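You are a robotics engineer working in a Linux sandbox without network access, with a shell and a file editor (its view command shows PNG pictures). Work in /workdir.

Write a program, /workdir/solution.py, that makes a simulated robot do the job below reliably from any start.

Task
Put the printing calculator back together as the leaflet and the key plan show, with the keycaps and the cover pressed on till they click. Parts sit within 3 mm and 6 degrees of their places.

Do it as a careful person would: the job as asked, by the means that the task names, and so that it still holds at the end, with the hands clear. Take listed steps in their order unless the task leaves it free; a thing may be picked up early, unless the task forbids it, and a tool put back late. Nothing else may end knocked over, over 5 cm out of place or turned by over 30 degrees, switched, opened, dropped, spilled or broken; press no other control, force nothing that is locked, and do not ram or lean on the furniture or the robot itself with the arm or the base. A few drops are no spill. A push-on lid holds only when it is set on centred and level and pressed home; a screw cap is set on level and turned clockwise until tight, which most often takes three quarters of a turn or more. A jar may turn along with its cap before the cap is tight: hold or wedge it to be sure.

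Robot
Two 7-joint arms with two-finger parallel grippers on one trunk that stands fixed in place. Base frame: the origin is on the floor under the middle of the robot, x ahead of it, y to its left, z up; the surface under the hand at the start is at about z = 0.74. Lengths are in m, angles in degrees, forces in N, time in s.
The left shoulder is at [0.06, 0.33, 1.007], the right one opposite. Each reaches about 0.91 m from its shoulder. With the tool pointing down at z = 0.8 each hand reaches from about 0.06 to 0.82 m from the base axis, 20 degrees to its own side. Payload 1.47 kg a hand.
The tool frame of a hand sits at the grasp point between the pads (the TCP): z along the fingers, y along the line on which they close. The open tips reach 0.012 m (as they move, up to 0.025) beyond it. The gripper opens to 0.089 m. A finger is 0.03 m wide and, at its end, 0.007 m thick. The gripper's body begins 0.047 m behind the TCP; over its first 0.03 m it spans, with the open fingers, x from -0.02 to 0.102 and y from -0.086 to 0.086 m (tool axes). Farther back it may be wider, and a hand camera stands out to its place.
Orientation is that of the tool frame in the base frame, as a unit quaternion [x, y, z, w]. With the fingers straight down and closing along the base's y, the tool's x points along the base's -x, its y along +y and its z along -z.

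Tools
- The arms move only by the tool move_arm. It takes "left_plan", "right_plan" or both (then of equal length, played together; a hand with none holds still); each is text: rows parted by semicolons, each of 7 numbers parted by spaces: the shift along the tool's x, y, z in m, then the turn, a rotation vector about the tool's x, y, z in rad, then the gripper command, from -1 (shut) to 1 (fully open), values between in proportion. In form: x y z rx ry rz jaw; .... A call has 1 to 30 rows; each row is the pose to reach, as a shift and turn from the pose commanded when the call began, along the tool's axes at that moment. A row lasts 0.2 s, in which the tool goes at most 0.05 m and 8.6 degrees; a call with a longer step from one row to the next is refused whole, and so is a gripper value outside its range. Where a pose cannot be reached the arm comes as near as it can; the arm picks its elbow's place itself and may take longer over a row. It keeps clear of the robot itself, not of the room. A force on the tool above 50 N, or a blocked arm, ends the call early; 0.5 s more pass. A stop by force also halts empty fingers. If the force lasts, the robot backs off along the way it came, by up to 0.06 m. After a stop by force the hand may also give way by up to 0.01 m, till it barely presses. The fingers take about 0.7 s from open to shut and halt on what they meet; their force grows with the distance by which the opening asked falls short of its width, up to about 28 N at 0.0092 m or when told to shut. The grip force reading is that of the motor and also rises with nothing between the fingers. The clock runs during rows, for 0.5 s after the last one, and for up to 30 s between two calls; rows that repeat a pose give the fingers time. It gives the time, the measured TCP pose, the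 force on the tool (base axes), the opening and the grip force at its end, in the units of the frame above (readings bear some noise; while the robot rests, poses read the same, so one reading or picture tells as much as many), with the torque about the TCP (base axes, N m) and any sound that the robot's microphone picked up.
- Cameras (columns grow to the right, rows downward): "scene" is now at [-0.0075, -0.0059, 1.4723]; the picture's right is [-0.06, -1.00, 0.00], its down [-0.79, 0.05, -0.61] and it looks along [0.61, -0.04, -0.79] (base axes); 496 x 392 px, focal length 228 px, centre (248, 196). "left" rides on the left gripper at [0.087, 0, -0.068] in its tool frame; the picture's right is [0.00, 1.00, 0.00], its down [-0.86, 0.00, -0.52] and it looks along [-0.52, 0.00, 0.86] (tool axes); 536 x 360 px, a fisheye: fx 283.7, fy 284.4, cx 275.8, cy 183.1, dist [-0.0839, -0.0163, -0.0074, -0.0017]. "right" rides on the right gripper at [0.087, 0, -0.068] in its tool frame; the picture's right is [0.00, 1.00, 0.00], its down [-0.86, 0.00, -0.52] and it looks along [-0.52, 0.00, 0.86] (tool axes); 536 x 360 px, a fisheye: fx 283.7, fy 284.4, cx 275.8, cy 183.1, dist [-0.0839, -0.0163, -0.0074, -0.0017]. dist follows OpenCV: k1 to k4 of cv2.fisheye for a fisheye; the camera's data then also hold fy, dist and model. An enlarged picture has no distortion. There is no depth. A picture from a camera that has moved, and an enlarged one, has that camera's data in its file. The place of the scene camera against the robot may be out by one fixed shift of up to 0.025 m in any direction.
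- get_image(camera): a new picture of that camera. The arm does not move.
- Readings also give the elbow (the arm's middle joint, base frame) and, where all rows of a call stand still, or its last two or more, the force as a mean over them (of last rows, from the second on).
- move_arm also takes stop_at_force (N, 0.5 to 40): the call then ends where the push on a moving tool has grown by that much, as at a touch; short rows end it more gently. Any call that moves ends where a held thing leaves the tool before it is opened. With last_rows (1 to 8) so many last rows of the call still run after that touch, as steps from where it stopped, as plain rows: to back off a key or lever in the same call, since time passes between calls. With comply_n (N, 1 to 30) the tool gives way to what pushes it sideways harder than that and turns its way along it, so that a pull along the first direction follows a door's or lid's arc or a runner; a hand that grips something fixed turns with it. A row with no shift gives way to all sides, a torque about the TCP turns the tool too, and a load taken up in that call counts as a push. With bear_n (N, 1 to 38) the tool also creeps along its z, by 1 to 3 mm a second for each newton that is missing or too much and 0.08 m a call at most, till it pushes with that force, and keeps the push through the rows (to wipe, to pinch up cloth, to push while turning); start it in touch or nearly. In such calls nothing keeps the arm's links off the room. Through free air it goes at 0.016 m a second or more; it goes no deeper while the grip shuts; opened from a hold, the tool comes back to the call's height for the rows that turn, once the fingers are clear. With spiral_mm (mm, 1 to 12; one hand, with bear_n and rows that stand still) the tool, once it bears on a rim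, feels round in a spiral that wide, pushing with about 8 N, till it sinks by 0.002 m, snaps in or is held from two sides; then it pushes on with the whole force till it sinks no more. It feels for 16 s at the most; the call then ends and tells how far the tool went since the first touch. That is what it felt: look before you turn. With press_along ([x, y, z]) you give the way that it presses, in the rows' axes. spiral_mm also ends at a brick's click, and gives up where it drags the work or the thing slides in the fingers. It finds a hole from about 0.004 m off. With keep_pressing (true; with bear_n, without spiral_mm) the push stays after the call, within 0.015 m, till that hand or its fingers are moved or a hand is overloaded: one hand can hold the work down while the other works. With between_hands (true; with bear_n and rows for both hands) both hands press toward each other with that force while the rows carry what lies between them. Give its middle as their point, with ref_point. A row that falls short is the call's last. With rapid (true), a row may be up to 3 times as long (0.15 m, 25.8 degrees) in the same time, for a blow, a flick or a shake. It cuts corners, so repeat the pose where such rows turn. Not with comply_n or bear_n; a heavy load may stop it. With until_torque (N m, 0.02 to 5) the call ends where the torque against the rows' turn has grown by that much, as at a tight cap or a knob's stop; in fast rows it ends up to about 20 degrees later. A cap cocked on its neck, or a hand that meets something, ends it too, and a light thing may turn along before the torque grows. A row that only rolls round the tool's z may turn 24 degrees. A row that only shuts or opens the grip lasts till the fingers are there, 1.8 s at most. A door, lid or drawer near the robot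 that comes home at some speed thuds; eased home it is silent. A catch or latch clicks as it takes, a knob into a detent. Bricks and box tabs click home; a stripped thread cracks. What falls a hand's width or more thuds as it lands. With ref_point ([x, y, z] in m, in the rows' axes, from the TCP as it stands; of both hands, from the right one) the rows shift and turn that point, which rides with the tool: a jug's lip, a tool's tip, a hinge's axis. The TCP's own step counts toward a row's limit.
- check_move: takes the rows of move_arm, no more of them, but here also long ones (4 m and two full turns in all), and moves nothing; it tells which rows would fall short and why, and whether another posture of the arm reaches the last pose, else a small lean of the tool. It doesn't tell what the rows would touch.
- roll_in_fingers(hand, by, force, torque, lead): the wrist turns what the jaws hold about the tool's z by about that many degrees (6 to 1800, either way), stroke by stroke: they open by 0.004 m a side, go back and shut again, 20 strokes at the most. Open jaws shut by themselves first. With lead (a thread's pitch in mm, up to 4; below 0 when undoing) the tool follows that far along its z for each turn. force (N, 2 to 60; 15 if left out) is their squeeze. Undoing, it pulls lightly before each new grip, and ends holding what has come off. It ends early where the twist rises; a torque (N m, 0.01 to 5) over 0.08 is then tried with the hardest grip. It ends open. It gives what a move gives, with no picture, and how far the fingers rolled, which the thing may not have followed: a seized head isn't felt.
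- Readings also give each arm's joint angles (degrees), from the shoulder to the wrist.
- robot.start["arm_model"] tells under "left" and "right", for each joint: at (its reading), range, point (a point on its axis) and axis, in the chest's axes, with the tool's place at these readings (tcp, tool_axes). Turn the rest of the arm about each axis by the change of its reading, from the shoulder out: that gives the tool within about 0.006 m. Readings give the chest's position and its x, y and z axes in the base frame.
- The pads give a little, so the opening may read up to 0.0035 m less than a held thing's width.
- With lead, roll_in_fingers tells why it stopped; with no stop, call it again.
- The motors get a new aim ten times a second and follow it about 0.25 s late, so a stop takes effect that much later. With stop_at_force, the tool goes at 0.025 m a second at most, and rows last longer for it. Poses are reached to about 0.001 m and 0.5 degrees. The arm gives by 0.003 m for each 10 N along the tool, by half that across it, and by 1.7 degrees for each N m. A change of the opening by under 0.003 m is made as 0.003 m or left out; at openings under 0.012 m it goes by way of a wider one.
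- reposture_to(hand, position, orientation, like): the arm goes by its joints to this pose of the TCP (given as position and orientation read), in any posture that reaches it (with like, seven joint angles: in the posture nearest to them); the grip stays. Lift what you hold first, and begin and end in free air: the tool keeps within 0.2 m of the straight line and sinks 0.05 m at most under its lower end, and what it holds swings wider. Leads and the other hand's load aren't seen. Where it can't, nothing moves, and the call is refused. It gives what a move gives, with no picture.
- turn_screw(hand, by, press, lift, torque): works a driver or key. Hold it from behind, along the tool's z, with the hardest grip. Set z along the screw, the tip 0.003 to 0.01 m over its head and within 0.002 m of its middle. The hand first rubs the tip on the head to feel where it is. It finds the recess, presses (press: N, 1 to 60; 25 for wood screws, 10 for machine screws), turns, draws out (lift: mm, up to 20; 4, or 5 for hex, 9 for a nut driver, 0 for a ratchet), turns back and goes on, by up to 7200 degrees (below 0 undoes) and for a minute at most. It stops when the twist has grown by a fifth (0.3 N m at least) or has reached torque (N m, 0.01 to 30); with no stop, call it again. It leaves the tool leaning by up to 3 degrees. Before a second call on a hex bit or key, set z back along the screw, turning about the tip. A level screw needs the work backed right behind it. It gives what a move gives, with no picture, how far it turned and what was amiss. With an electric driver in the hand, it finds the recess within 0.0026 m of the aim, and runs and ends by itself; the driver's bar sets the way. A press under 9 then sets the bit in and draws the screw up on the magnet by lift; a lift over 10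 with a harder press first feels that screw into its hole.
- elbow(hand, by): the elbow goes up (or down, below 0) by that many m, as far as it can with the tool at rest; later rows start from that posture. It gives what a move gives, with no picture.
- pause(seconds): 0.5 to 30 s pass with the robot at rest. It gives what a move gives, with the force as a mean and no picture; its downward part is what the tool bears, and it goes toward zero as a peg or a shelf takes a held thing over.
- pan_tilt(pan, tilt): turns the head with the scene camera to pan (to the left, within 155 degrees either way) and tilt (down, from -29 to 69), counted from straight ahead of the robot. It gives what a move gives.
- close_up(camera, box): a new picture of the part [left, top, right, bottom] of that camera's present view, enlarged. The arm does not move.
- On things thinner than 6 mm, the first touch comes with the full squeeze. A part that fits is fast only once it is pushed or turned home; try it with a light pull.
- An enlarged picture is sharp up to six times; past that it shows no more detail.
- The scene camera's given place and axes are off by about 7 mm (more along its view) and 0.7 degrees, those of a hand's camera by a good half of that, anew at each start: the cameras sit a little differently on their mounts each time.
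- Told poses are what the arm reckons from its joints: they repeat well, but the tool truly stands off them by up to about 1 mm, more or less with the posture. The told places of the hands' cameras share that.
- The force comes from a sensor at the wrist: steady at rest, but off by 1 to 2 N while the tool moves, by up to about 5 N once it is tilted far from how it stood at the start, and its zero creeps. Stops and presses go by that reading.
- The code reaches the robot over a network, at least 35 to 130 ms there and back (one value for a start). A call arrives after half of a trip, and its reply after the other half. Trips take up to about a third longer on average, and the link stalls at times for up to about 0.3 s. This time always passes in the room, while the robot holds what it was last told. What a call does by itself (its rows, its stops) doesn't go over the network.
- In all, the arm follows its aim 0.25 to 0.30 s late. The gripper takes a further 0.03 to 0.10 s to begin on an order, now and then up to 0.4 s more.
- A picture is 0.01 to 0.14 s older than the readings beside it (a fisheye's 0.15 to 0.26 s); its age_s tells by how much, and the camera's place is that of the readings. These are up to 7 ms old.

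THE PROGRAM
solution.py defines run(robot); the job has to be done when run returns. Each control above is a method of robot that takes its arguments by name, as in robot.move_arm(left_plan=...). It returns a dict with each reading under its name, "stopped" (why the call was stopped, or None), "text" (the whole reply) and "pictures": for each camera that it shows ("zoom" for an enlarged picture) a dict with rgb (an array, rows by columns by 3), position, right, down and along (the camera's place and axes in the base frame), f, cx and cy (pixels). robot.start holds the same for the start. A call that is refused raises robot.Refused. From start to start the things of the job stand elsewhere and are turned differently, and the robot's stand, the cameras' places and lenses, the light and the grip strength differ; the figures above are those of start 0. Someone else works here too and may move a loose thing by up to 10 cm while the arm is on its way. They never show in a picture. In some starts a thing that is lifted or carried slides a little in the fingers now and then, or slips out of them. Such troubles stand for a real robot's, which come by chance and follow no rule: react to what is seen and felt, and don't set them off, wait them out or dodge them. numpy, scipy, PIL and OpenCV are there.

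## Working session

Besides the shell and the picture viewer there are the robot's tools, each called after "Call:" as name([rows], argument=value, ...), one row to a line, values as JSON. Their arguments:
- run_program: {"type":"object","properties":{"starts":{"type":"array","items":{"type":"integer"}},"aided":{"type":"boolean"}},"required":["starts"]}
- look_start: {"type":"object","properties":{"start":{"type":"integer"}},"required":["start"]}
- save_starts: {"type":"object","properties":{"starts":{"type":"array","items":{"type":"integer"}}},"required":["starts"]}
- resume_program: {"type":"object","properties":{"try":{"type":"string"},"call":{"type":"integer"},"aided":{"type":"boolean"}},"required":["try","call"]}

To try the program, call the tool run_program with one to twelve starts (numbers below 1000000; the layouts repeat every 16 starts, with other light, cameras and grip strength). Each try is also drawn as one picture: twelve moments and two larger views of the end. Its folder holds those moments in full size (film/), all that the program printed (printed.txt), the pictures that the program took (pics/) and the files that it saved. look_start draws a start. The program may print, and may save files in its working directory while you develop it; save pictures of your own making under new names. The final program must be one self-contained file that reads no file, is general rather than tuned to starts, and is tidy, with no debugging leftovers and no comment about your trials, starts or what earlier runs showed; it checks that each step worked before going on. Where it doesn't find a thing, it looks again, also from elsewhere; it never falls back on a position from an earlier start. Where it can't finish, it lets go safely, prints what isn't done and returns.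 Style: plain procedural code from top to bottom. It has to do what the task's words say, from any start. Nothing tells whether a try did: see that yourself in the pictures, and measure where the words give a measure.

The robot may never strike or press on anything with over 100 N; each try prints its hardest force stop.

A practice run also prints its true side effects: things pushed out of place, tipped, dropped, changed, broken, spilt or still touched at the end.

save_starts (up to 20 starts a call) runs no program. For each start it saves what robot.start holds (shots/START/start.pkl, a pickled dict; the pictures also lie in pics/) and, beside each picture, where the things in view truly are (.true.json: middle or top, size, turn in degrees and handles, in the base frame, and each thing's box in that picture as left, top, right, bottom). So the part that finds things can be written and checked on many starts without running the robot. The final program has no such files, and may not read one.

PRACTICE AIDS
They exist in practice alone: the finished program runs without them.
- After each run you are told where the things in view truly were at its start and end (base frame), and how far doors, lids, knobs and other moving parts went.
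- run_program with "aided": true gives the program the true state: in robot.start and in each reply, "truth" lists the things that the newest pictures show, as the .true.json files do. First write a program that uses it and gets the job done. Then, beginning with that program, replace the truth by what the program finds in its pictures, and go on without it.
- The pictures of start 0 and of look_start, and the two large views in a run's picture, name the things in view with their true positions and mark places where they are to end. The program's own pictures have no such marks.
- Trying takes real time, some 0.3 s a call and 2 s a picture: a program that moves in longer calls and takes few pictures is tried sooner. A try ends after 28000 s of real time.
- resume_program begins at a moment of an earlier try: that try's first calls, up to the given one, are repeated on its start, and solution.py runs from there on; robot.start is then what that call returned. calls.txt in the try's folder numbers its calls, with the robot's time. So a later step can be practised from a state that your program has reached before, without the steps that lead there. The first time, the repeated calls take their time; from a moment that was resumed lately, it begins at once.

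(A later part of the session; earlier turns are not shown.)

Call:
run_program(starts=[16,17,18,19,20,21,22,23,24,25,26,27], aided=true)

```text
start 16: the program ran to its end; ended at 843 s after 516 calls; force stops 0; side effects: none; picture: runs/014_start16/film.png
truly, at the start (base frame, m): printing calculator middle [0.545, 0.0, 0.765], turned -90.0 degrees; platen roller middle [0.523, -0.156, 0.751], turned 69.0 degrees; ink cartridge middle [0.618, -0.264, 0.751], turned 113.0 degrees; tally roll middle [0.468, -0.415, 0.764], turned 0.0 degrees; number keycap middle [0.457, 0.298, 0.747], turned -180.0 degrees; number keycap middle [0.551, 0.42, 0.747], turned -39.0 degrees; number keycap middle [0.43, 0.252, 0.747], turned 34.0 degrees; number keycap middle [0.518, 0.298, 0.747], turned 9.0 degrees; number keycap middle [0.408, 0.169, 0.747], turned -5.0 degrees; number keycap middle [0.595, 0.123, 0.747], turned 92.0 degrees; number keycap middle [0.438, 0.212, 0.747], turned 115.0 degrees; number keycap middle [0.385, 0.076, 0.747], turned -138.0 degrees; number keycap middle [0.713, 0.088, 0.747], turned -178.0 degrees; number keycap middle [0.535, 0.245, 0.747], turned 59.0 degrees; number keycap middle [0.646, 0.147, 0.747], turned -52.0 degrees; number keycap middle [0.57, 0.197, 0.747], turned -78.0 degrees
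truly, at the end (base frame, m): printing calculator middle [0.573, -0.011, 0.765], turned -88.0 degrees; platen roller middle [0.604, 0.015, 0.784], turned 92.0 degrees; ink cartridge middle [0.605, -0.054, 0.781], turned -88.0 degrees; tally roll middle [0.665, 0.016, 0.794], turned 92.0 degrees; number keycap middle [0.524, 0.018, 0.78], turned -88.0 degrees; number keycap middle [0.47, 0.016, 0.78], turned -88.0 degrees; number keycap middle [0.497, 0.044, 0.78], turned -89.0 degrees; number keycap middle [0.551, 0.019, 0.78], turned -88.0 degrees; number keycap middle [0.498, -0.01, 0.78], turned -90.0 degrees; number keycap middle [0.551, 0.046, 0.78], turned -88.0 degrees; number keycap middle [0.471, -0.01, 0.78], turned -89.0 degrees; number keycap middle [0.524, 0.045, 0.78], turned -89.0 degrees; number keycap middle [0.552, -0.008, 0.78], turned -88.0 degrees; number keycap middle [0.497, 0.017, 0.78], turned -88.0 degrees; number keycap middle [0.47, 0.043, 0.78], turned -89.0 degrees; number keycap middle [0.525, -0.009, 0.78], turned -89.0 degrees
The calculator is assembled.

start 17: the program ran to its end; ended at 940 s after 548 calls; force stops 0; side effects: calc roll on the floor; picture: runs/014_start17/film.png
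truly, at the start (base frame, m): printing calculator middle [0.594, -0.117, 0.765], turned -92.0 degrees; platen roller middle [0.46, -0.278, 0.748], turned 48.0 degrees; ink cartridge middle [0.724, -0.261, 0.751], turned -169.0 degrees; tally roll middle [0.504, -0.488, 0.764], turned 156.0 degrees; number keycap middle [0.704, 0.012, 0.747], turned -15.0 degrees; number keycap middle [0.513, 0.071, 0.747], turned -88.0 degrees; number keycap middle [0.654, 0.326, 0.747], turned 57.0 degrees; number keycap middle [0.567, 0.074, 0.747], turned 33.0 degrees; number keycap middle [0.583, 0.228, 0.747], turned -75.0 degrees; number keycap middle [0.431, -0.079, 0.747], turned 34.0 degrees; number keycap middle [0.648, 0.033, 0.747], turned 87.0 degrees; number keycap middle [0.684, 0.109, 0.747], turned -71.0 degrees; number keycap middle [0.57, 0.119, 0.747], turned -123.0 degrees; number keycap middle [0.621, 0.276, 0.747], turned 169.0 degrees; number keycap middle [0.682, 0.174, 0.747], turned -45.0 degrees; number keycap middle [0.552, 0.164, 0.747], turned -156.0 degrees
truly, at the end (base frame, m): printing calculator middle [0.594, -0.117, 0.765], turned -92.0 degrees; platen roller middle [0.626, -0.095, 0.784], turned 88.0 degrees; ink cartridge middle [0.623, -0.162, 0.781], turned -93.0 degrees; tally roll middle [0.236, -0.589, 0.024], turned 122.0 degrees; number keycap middle [0.547, -0.085, 0.78], turned -92.0 degrees; number keycap middle [0.493, -0.083, 0.78], turned -94.0 degrees; number keycap middle [0.574, -0.086, 0.78], turned -92.0 degrees; number keycap middle [0.519, -0.111, 0.78], turned -92.0 degrees; number keycap middle [0.575, -0.059, 0.78], turned -93.0 degrees; number keycap middle [0.492, -0.11, 0.78], turned -92.0 degrees; number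 keycap middle [0.548, -0.058, 0.78], turned -92.0 degrees; number keycap middle [0.573, -0.113, 0.78], turned -91.0 degrees; number keycap middle [0.52, -0.084, 0.78], turned -92.0 degrees; number keycap middle [0.494, -0.056, 0.78], turned -95.0 degrees; number keycap middle [0.546, -0.112, 0.78], turned -92.0 degrees; printer cover middle [0.625, -0.119, 0.785], turned -92.0 degrees
The calculator is assembled.

start 18: the program ran to its end; ended at 626 s after 298 calls; force stops 0; side effects: none; picture: runs/014_start18/film.png
truly, at the start (base frame, m): printing calculator middle [0.602, -0.012, 0.765], turned -90.0 degrees; platen roller middle [0.732, -0.197, 0.748], turned -49.0 degrees; ink cartridge middle [0.775, 0.093, 0.751], turned -179.0 degrees; tally roll middle [0.633, -0.356, 0.766], turned -28.0 degrees; number keycap middle [0.469, 0.299, 0.747], turned 69.0 degrees; number keycap middle [0.626, 0.112, 0.747], turned -21.0 degrees; number keycap middle [0.594, 0.216, 0.747], turned 135.0 degrees; number keycap middle [0.68, 0.202, 0.747], turned 133.0 degrees; number keycap middle [0.542, 0.154, 0.747], turned -19.0 degrees; number keycap middle [0.543, 0.196, 0.747], turned -71.0 degrees; number keycap middle [0.806, 0.193, 0.747], turned 77.0 degrees; number keycap middle [0.697, 0.275, 0.747], turned 166.0 degrees; number keycap middle [0.808, 0.148, 0.747], turned 102.0 degrees; number keycap middle [0.696, 0.122, 0.747], turned 86.0 degrees; number keycap middle [0.608, 0.263, 0.747], turned 89.0 degrees; number keycap middle [0.65, 0.347, 0.747], turned 19.0 degrees
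truly, at the end (base frame, m): printing calculator middle [0.602, -0.012, 0.765], turned -90.0 degrees; platen roller middle [0.633, 0.01, 0.784], turned -90.0 degrees; ink cartridge middle [0.632, -0.056, 0.781], turned 89.0 degrees; tally roll middle [0.633, -0.356, 0.766], turned -28.0 degrees; number keycap middle [0.469, 0.299, 0.747], turned 69.0 degrees; number keycap middle [0.626, 0.112, 0.747], turned -21.0 degrees; number keycap middle [0.594, 0.216, 0.747], turned 135.0 degrees; number keycap middle [0.68, 0.202, 0.747], turned 133.0 degrees; number keycap middle [0.542, 0.154, 0.747], turned -19.0 degrees; number keycap middle [0.543, 0.196, 0.747], turned -71.0 degrees; number keycap middle [0.806, 0.193, 0.747], turned 77.0 degrees; number keycap middle [0.697, 0.275, 0.747], turned 166.0 degrees; number keycap middle [0.808, 0.148, 0.747], turned 102.0 degrees; number keycap middle [0.696, 0.122, 0.747], turned 86.0 degrees; number keycap middle [0.608, 0.263, 0.747], turned 89.0 degrees; number keycap middle [0.65, 0.347, 0.747], turned 19.0 degrees
Not fitted: cover, roll, 7, 8, 9, 4, 5, 6, 1, 2, 3, 0, 00, .

start 19: the program ran to its end; ended at 310 s after 185 calls; force stops 0; side effects: none; picture: runs/014_start19/film.png
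truly, at the start (base frame, m): printing calculator middle [0.647, 0.063, 0.765], turned -95.0 degrees; platen roller middle [0.5, -0.265, 0.748], turned -170.0 degrees; ink cartridge middle [0.76, 0.196, 0.751], turned -12.0 degrees; tally roll middle [0.498, -0.13, 0.764], turned -1.0 degrees; number keycap middle [0.55, 0.217, 0.747], turned 60.0 degrees; number keycap middle [0.808, 0.132, 0.747], turned 11.0 degrees; number keycap middle [0.526, 0.3, 0.747], turned 146.0 degrees; number keycap middle [0.658, 0.392, 0.747], turned -40.0 degrees; number keycap middle [0.503, 0.419, 0.747], turned -36.0 degrees; number keycap middle [0.653, 0.317, 0.747], turned 106.0 degrees; number keycap middle [0.583, 0.266, 0.747], turned -51.0 degrees; number keycap middle [0.663, 0.212, 0.747], turned 115.0 degrees; number keycap middle [0.519, -0.059, 0.747], turned -152.0 degrees; number keycap middle [0.488, 0.114, 0.747], turned 127.0 degrees; number keycap middle [0.739, 0.339, 0.747], turned -11.0 degrees; number keycap middle [0.592, 0.217, 0.747], turned -83.0 degrees
truly, at the end (base frame, m): printing calculator middle [0.647, 0.063, 0.765], turned -95.0 degrees; platen roller middle [0.68, 0.084, 0.784], turned -95.0 degrees; ink cartridge middle [0.76, 0.196, 0.751], turned -12.0 degrees; tally roll middle [0.498, -0.13, 0.764], turned -1.0 degrees; number keycap middle [0.55, 0.217, 0.747], turned 60.0 degrees; number keycap middle [0.808, 0.132, 0.747], turned 11.0 degrees; number keycap middle [0.526, 0.3, 0.747], turned 146.0 degrees; number keycap middle [0.658, 0.392, 0.747], turned -40.0 degrees; number keycap middle [0.503, 0.419, 0.747], turned -36.0 degrees; number keycap middle [0.653, 0.317, 0.747], turned 106.0 degrees; number keycap middle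 [0.583, 0.266, 0.747], turned -51.0 degrees; number keycap middle [0.663, 0.212, 0.747], turned 115.0 degrees; number keycap middle [0.519, -0.059, 0.747], turned -152.0 degrees; number keycap middle [0.488, 0.114, 0.747], turned 127.0 degrees; number keycap middle [0.739, 0.339, 0.747], turned -11.0 degrees; number keycap middle [0.592, 0.217, 0.747], turned -83.0 degrees
Not fitted: cartridge, cover, roll, 7, 8, 9, 4, 5, 6, 1, 2, 3, 0, 00, .

start 20: the program ran to its end; ended at 614 s after 349 calls; force stops 0; side effects: none; picture: runs/014_start20/film.png
truly, at the start (base frame, m): printing calculator middle [0.697, -0.073, 0.765], turned -89.0 degrees; platen roller middle [0.843, -0.266, 0.748], turned -59.0 degrees; ink cartridge middle [0.569, -0.207, 0.751], turned -154.0 degrees; tally roll middle [0.535, -0.294, 0.764], turned -19.0 degrees; number keycap middle [0.61, 0.164, 0.747], turned 162.0 degrees; number keycap middle [0.773, 0.072, 0.747], turned 70.0 degrees; number keycap middle [0.617, 0.108, 0.747], turned 87.0 degrees; number keycap middle [0.768, 0.295, 0.747], turned -78.0 degrees; number keycap middle [0.678, 0.351, 0.747], turned 67.0 degrees; number keycap middle [0.533, 0.047, 0.747], turned -6.0 degrees; number keycap middle [0.527, -0.007, 0.747], turned 19.0 degrees; number keycap middle [0.866, 0.111, 0.747], turned -114.0 degrees; number keycap middle [0.687, 0.082, 0.747], turned -103.0 degrees; number keycap middle [0.671, 0.146, 0.747], turned 57.0 degrees; number keycap middle [0.624, 0.22, 0.747], turned 170.0 degrees; number keycap middle [0.706, 0.302, 0.747], turned 132.0 degrees
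truly, at the end (base frame, m): printing calculator middle [0.697, -0.073, 0.765], turned -89.0 degrees; platen roller middle [0.728, -0.048, 0.784], turned 91.0 degrees; ink cartridge middle [0.729, -0.116, 0.781], turned -89.0 degrees; tally roll middle [0.541, -0.303, 0.764], turned -19.0 degrees; number keycap middle [0.61, 0.164, 0.747], turned 162.0 degrees; number keycap middle [0.773, 0.072, 0.747], turned 70.0 degrees; number keycap middle [0.617, 0.108, 0.747], turned 87.0 degrees; number keycap middle [0.768, 0.295, 0.747], turned -78.0 degrees; number keycap middle [0.678, 0.351, 0.747], turned 67.0 degrees; number keycap middle [0.533, 0.047, 0.747], turned -6.0 degrees; number keycap middle [0.527, -0.007, 0.747], turned 19.0 degrees; number keycap middle [0.866, 0.111, 0.747], turned -114.0 degrees; number keycap middle [0.687, 0.082, 0.747], turned -103.0 degrees; number keycap middle [0.671, 0.146, 0.747], turned 57.0 degrees; number keycap middle [0.624, 0.22, 0.747], turned 170.0 degrees; number keycap middle [0.706, 0.302, 0.747], turned 132.0 degrees
Not fitted: roll, 7, 8, 9, 4, 5, 6, 1, 2, 3, 0, 00, .

start 21: the program ran to its end; ended at 2096 s after 955 calls; force stops 0; side effects: none; picture: runs/014_start21/film.png
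truly, at the start (base frame, m): printing calculator middle [0.585, -0.103, 0.765], turned -92.0 degrees; platen roller middle [0.398, -0.011, 0.748], turned 83.0 degrees; ink cartridge middle [0.504, -0.501, 0.751], turned -139.0 degrees; tally roll middle [0.591, -0.25, 0.764], turned -27.0 degrees; number keycap middle [0.537, 0.032, 0.747], turned 138.0 degrees; number keycap middle [0.53, 0.111, 0.747], turned 172.0 degrees; number keycap middle [0.486, 0.048, 0.747], turned 28.0 degrees; number keycap middle [0.398, 0.339, 0.747], turned -19.0 degrees; number keycap middle [0.659, 0.114, 0.747], turned -121.0 degrees; number keycap middle [0.416, 0.146, 0.747], turned -137.0 degrees; number keycap middle [0.533, 0.244, 0.747], turned 177.0 degrees; number keycap middle [0.456, 0.24, 0.747], turned -42.0 degrees; number keycap middle [0.412, -0.096, 0.747], turned -127.0 degrees; number keycap middle [0.672, 0.281, 0.747], turned 141.0 degrees; number keycap middle [0.672, 0.186, 0.747], turned -132.0 degrees; number keycap middle [0.374, 0.082, 0.747], turned 160.0 degrees
truly, at the end (base frame, m): 
Not fitted: 8, 9, 4, 5, 6, 1, 2, 3, 0, 00, .

start 22: the program ran to its end; ended at 902 s after 440 calls; force stops 0; side effects: none; picture: runs/014_start22/film.png
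truly, at the start (base frame, m): printing calculator middle [0.807, -0.027, 0.765], turned 179.0 degrees; platen roller middle [0.75, -0.319, 0.748], turned -136.0 degrees; ink cartridge middle [0.803, -0.21, 0.751], turned -71.0 degrees; tally roll middle [0.544, -0.225, 0.764], turned 20.0 degrees; number keycap middle [0.648, 0.143, 0.747], turned 106.0 degrees; number keycap middle [0.636, -0.121, 0.747], turned 89.0 degrees; number keycap middle [0.611, 0.233, 0.747], turned -1.0 degrees; number keycap middle [0.589, 0.056, 0.747], turned -100.0 degrees; number keycap middle [0.773, 0.276, 0.747], turned -112.0 degrees; number keycap middle [0.523, 0.299, 0.747], turned 82.0 degrees; number keycap middle [0.56, 0.211, 0.747], turned 145.0 degrees; number keycap middle [0.582, 0.01, 0.747], turned -80.0 degrees; number keycap middle [0.665, -0.173, 0.747], turned -99.0 degrees; number keycap middle [0.677, -0.007, 0.747], turned 147.0 degrees; number keycap middle [0.662, 0.083, 0.747], turned -148.0 degrees; number keycap middle [0.661, 0.19, 0.747], turned 159.0 degrees
truly, at the end (base frame, m): printing calculator middle [0.807, -0.027, 0.765], turned 179.0 degrees; platen roller middle [0.831, -0.058, 0.784], turned 179.0 degrees; ink cartridge middle [0.763, -0.057, 0.781], turned 179.0 degrees; tally roll middle [0.544, -0.225, 0.764], turned 20.0 degrees; number keycap middle [0.648, 0.143, 0.747], turned 106.0 degrees; number keycap middle [0.56, -0.002, 0.747], turned 128.0 degrees; number keycap middle [0.611, 0.233, 0.747], turned -1.0 degrees; number keycap middle [0.678, 0.259, 0.747], turned -101.0 degrees; number keycap middle [0.773, 0.276, 0.747], turned -112.0 degrees; number keycap middle [0.523, 0.299, 0.747], turned 82.0 degrees; number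 keycap middle [0.56, 0.211, 0.747], turned 145.0 degrees; number keycap middle [0.558, 0.36, 0.747], turned -80.0 degrees; number keycap middle [0.54, 0.143, 0.747], turned -54.0 degrees; number keycap middle [0.677, -0.007, 0.747], turned 147.0 degrees; number keycap middle [0.598, 0.299, 0.747], turned -103.0 degrees; number keycap middle [0.661, 0.19, 0.747], turned 159.0 degrees
Not fitted: roll, 7, 8, 9, 4, 5, 6, 1, 2, 3, 0, 00, .

start 23: the program ran to its end; ended at 802 s after 493 calls; force stops 0; side effects: none; picture: runs/014_start23/film.png
truly, at the start (base frame, m): printing calculator middle [0.515, -0.059, 0.765], turned -94.0 degrees; platen roller middle [0.696, -0.147, 0.748], turned -122.0 degrees; ink cartridge middle [0.592, -0.205, 0.751], turned 81.0 degrees; tally roll middle [0.712, -0.306, 0.764], turned 167.0 degrees; number keycap middle [0.463, 0.064, 0.747], turned 62.0 degrees; number keycap middle [0.507, 0.066, 0.747], turned -137.0 degrees; number keycap middle [0.625, 0.212, 0.747], turned 132.0 degrees; number keycap middle [0.566, 0.234, 0.747], turned -42.0 degrees; number keycap middle [0.705, -0.024, 0.747], turned -104.0 degrees; number keycap middle [0.529, 0.183, 0.747], turned 172.0 degrees; number keycap middle [0.575, 0.179, 0.747], turned 155.0 degrees; number keycap middle [0.557, 0.071, 0.747], turned 71.0 degrees; number keycap middle [0.356, -0.064, 0.747], turned 130.0 degrees; number keycap middle [0.458, 0.287, 0.747], turned -84.0 degrees; number keycap middle [0.619, 0.321, 0.747], turned -28.0 degrees; number keycap middle [0.419, 0.113, 0.747], turned -147.0 degrees
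truly, at the end (base frame, m): printing calculator middle [0.515, -0.059, 0.765], turned -94.0 degrees; platen roller middle [0.548, -0.037, 0.784], turned -94.0 degrees; ink cartridge middle [0.544, -0.105, 0.781], turned 86.0 degrees; tally roll middle [0.61, -0.042, 0.794], turned 86.0 degrees; number keycap middle [0.463, 0.064, 0.747], turned 62.0 degrees; number keycap middle [0.507, 0.066, 0.747], turned -137.0 degrees; number keycap middle [0.625, 0.212, 0.747], turned 132.0 degrees; number keycap middle [0.564, 0.236, 0.747], turned -43.0 degrees; number keycap middle [0.705, -0.024, 0.747], turned -104.0 degrees; number keycap middle [0.499, 0.0, 0.78], turned -94.0 degrees; number keycap middle [0.575, 0.179, 0.747], turned 155.0 degrees; number keycap middle [0.557, 0.071, 0.747], turned 71.0 degrees; number keycap middle [0.356, -0.064, 0.747], turned 130.0 degrees; number keycap middle [0.458, 0.287, 0.747], turned -84.0 degrees; number keycap middle [0.619, 0.321, 0.747], turned -28.0 degrees; number keycap middle [0.419, 0.113, 0.747], turned -147.0 degrees
Not fitted: 8, 9, 4, 5, 6, 1, 2, 3, 0, 00, .

start 24: the program ran to its end; ended at 531 s after 317 calls; force stops 0; side effects: none; picture: runs/014_start24/film.png
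truly, at the start (base frame, m): printing calculator middle [0.556, -0.075, 0.765], turned -92.0 degrees; platen roller middle [0.503, -0.423, 0.75], turned 105.0 degrees; ink cartridge middle [0.403, -0.341, 0.751], turned -148.0 degrees; tally roll middle [0.445, -0.234, 0.766], turned 163.0 degrees; number keycap middle [0.41, 0.298, 0.747], turned 148.0 degrees; number keycap middle [0.529, 0.081, 0.747], turned -136.0 degrees; number keycap middle [0.653, 0.071, 0.747], turned -164.0 degrees; number keycap middle [0.522, 0.281, 0.747], turned -146.0 degrees; number keycap middle [0.479, 0.22, 0.747], turned 127.0 degrees; number keycap middle [0.618, 0.25, 0.747], turned 68.0 degrees; number keycap middle [0.564, 0.161, 0.747], turned 44.0 degrees; number keycap middle [0.589, 0.389, 0.747], turned 41.0 degrees; number keycap middle [0.611, 0.138, 0.747], turned -82.0 degrees; number keycap middle [0.378, -0.042, 0.747], turned -148.0 degrees; number keycap middle [0.58, 0.282, 0.747], turned 82.0 degrees; number keycap middle [0.385, 0.025, 0.747], turned -43.0 degrees
truly, at the end (base frame, m): printing calculator middle [0.556, -0.075, 0.765], turned -92.0 degrees; platen roller middle [0.588, -0.052, 0.784], turned -93.0 degrees; ink cartridge middle [0.585, -0.12, 0.781], turned -92.0 degrees; tally roll middle [0.65, -0.055, 0.794], turned 88.0 degrees; number keycap middle [0.41, 0.298, 0.747], turned 148.0 degrees; number keycap middle [0.529, 0.081, 0.747], turned -136.0 degrees; number keycap middle [0.653, 0.071, 0.747], turned -164.0 degrees; number keycap middle [0.522, 0.281, 0.747], turned -146.0 degrees; number keycap middle [0.479, 0.22, 0.747], turned 127.0 degrees; number keycap middle [0.619, 0.252, 0.747], turned 67.0 degrees; number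 keycap middle [0.564, 0.161, 0.747], turned 44.0 degrees; number keycap middle [0.589, 0.389, 0.747], turned 41.0 degrees; number keycap middle [0.611, 0.138, 0.747], turned -82.0 degrees; number keycap middle [0.378, -0.042, 0.747], turned -148.0 degrees; number keycap middle [0.58, 0.282, 0.747], turned 82.0 degrees; number keycap middle [0.385, 0.025, 0.747], turned -43.0 degrees
Not fitted: 7, 8, 9, 4, 5, 6, 1, 2, 3, 0, 00, .

start 25: the program ran to its end; ended at 1218 s after 769 calls; force stops 0; side effects: none; picture: runs/014_start25/film.png
truly, at the start (base frame, m): printing calculator middle [0.484, -0.017, 0.765], turned -82.0 degrees; platen roller middle [0.324, -0.079, 0.748], turned -92.0 degrees; ink cartridge middle [0.527, -0.305, 0.751], turned 119.0 degrees; tally roll middle [0.674, -0.121, 0.764], turned -102.0 degrees; number keycap middle [0.503, 0.215, 0.747], turned -123.0 degrees; number keycap middle [0.324, 0.071, 0.747], turned 38.0 degrees; number keycap middle [0.654, 0.158, 0.747], turned -108.0 degrees; number keycap middle [0.335, 0.117, 0.747], turned -56.0 degrees; number keycap middle [0.394, 0.171, 0.747], turned 104.0 degrees; number keycap middle [0.454, 0.232, 0.747], turned -93.0 degrees; number keycap middle [0.517, 0.396, 0.747], turned 147.0 degrees; number keycap middle [0.427, 0.326, 0.747], turned 98.0 degrees; number keycap middle [0.507, 0.175, 0.747], turned 155.0 degrees; number keycap middle [0.392, 0.13, 0.747], turned -52.0 degrees; number keycap middle [0.567, 0.226, 0.747], turned -162.0 degrees; number keycap middle [0.651, 0.291, 0.747], turned 160.0 degrees
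truly, at the end (base frame, m): printing calculator middle [0.484, -0.017, 0.765], turned -82.0 degrees; platen roller middle [0.512, 0.012, 0.784], turned -82.0 degrees; ink cartridge middle [0.521, -0.056, 0.781], turned -82.0 degrees; tally roll middle [0.573, 0.019, 0.794], turned -82.0 degrees; number keycap middle [0.433, 0.007, 0.78], turned -82.0 degrees; number keycap middle [0.379, 0.0, 0.78], turned -82.0 degrees; number keycap middle [0.402, 0.03, 0.78], turned -82.0 degrees; number keycap middle [0.459, 0.011, 0.78], turned -83.0 degrees; number keycap middle [0.409, -0.023, 0.78], turned -84.0 degrees; number keycap middle [0.456, 0.038, 0.78], turned -82.0 degrees; number keycap middle [0.383, -0.027, 0.78], turned -82.0 degrees; number keycap middle [0.429, 0.034, 0.78], turned -85.0 degrees; number keycap middle [0.463, -0.016, 0.78], turned -83.0 degrees; number keycap middle [0.406, 0.003, 0.78], turned -82.0 degrees; number keycap middle [0.375, 0.027, 0.78], turned -82.0 degrees; number keycap middle [0.436, -0.02, 0.78], turned -82.0 degrees
The calculator is assembled.

start 26: the program ran to its end; ended at 546 s after 282 calls; force stops 0; side effects: none; picture: runs/014_start26/film.png
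truly, at the start (base frame, m): printing calculator middle [0.53, -0.151, 0.765], turned 89.0 degrees; platen roller middle [0.343, -0.376, 0.748], turned -32.0 degrees; ink cartridge middle [0.522, -0.513, 0.751], turned 124.0 degrees; tally roll middle [0.447, -0.455, 0.767], turned -103.0 degrees; number keycap middle [0.507, 0.164, 0.747], turned -165.0 degrees; number keycap middle [0.495, 0.102, 0.747], turned -91.0 degrees; number keycap middle [0.651, 0.001, 0.747], turned -94.0 degrees; number keycap middle [0.532, 0.009, 0.747], turned 157.0 degrees; number keycap middle [0.423, -0.023, 0.747], turned -164.0 degrees; number keycap middle [0.547, 0.072, 0.747], turned -25.0 degrees; number keycap middle [0.68, 0.097, 0.747], turned 26.0 degrees; number keycap middle [0.346, -0.155, 0.747], turned -125.0 degrees; number keycap middle [0.414, 0.021, 0.747], turned 162.0 degrees; number keycap middle [0.46, 0.273, 0.747], turned -129.0 degrees; number keycap middle [0.442, 0.202, 0.747], turned -173.0 degrees; number keycap middle [0.652, 0.168, 0.747], turned 170.0 degrees
truly, at the end (base frame, m): printing calculator middle [0.53, -0.151, 0.765], turned 89.0 degrees; platen roller middle [0.499, -0.173, 0.784], turned 89.0 degrees; ink cartridge middle [0.499, -0.107, 0.781], turned -91.0 degrees; tally roll middle [0.447, -0.455, 0.767], turned -103.0 degrees; number keycap middle [0.507, 0.164, 0.747], turned -165.0 degrees; number keycap middle [0.495, 0.102, 0.747], turned -91.0 degrees; number keycap middle [0.651, 0.001, 0.747], turned -94.0 degrees; number keycap middle [0.532, 0.009, 0.747], turned 157.0 degrees; number keycap middle [0.423, -0.023, 0.747], turned -164.0 degrees; number keycap middle [0.547, 0.072, 0.747], turned -25.0 degrees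; number keycap middle [0.68, 0.097, 0.747], turned 26.0 degrees; number keycap middle [0.346, -0.155, 0.747], turned -125.0 degrees; number keycap middle [0.414, 0.021, 0.747], turned 162.0 degrees; number keycap middle [0.46, 0.273, 0.747], turned -129.0 degrees; number keycap middle [0.442, 0.202, 0.747], turned -173.0 degrees; number keycap middle [0.652, 0.168, 0.747], turned 170.0 degrees
Not fitted: roll, 7, 8, 9, 4, 5, 6, 1, 2, 3, 0, 00, .

start 27: the program ran to its end; ended at 1089 s after 650 calls; force stops 0; side effects: none; picture: runs/014_start27/film.png
truly, at the start (base frame, m): printing calculator middle [0.595, -0.05, 0.765], turned -90.0 degrees; platen roller middle [0.405, -0.366, 0.748], turned -62.0 degrees; ink cartridge middle [0.761, -0.196, 0.751], turned 87.0 degrees; tally roll middle [0.474, -0.182, 0.764], turned -5.0 degrees; number keycap middle [0.662, 0.296, 0.747], turned -5.0 degrees; number keycap middle [0.598, 0.257, 0.747], turned -72.0 degrees; number keycap middle [0.666, 0.193, 0.747], turned -13.0 degrees; number keycap middle [0.471, 0.091, 0.747], turned -60.0 degrees; number keycap middle [0.535, 0.16, 0.747], turned -103.0 degrees; number keycap middle [0.431, -0.058, 0.747], turned -120.0 degrees; number keycap middle [0.448, 0.148, 0.747], turned 173.0 degrees; number keycap middle [0.613, 0.072, 0.747], turned 80.0 degrees; number keycap middle [0.559, 0.305, 0.747], turned 8.0 degrees; number keycap middle [0.751, 0.011, 0.747], turned 146.0 degrees; number keycap middle [0.428, -0.007, 0.747], turned -99.0 degrees; number keycap middle [0.485, 0.249, 0.747], turned 179.0 degrees
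truly, at the end (base frame, m): printing calculator middle [0.595, -0.05, 0.765], turned -90.0 degrees; platen roller middle [0.626, -0.025, 0.784], turned 90.0 degrees; ink cartridge middle [0.626, -0.094, 0.781], turned 90.0 degrees; tally roll middle [0.686, -0.026, 0.794], turned -90.0 degrees; number keycap middle [0.547, -0.019, 0.78], turned -92.0 degrees; number keycap middle [0.598, 0.257, 0.747], turned -72.0 degrees; number keycap middle [0.52, 0.008, 0.78], turned -91.0 degrees; number keycap middle [0.574, -0.019, 0.78], turned -90.0 degrees; number keycap middle [0.5, 0.099, 0.747], turned -104.0 degrees; number keycap middle [0.574, 0.008, 0.78], turned -90.0 degrees; number keycap middle [0.448, 0.148, 0.747], turned 173.0 degrees; number keycap middle [0.547, 0.008, 0.78], turned -91.0 degrees; number keycap middle [0.574, -0.046, 0.78], turned -90.0 degrees; number keycap middle [0.751, 0.011, 0.747], turned 146.0 degrees; number keycap middle [0.428, -0.007, 0.747], turned -99.0 degrees; number keycap middle [0.547, -0.046, 0.78], turned -93.0 degrees
Not fitted: 2, 3, 0, 00, .
```

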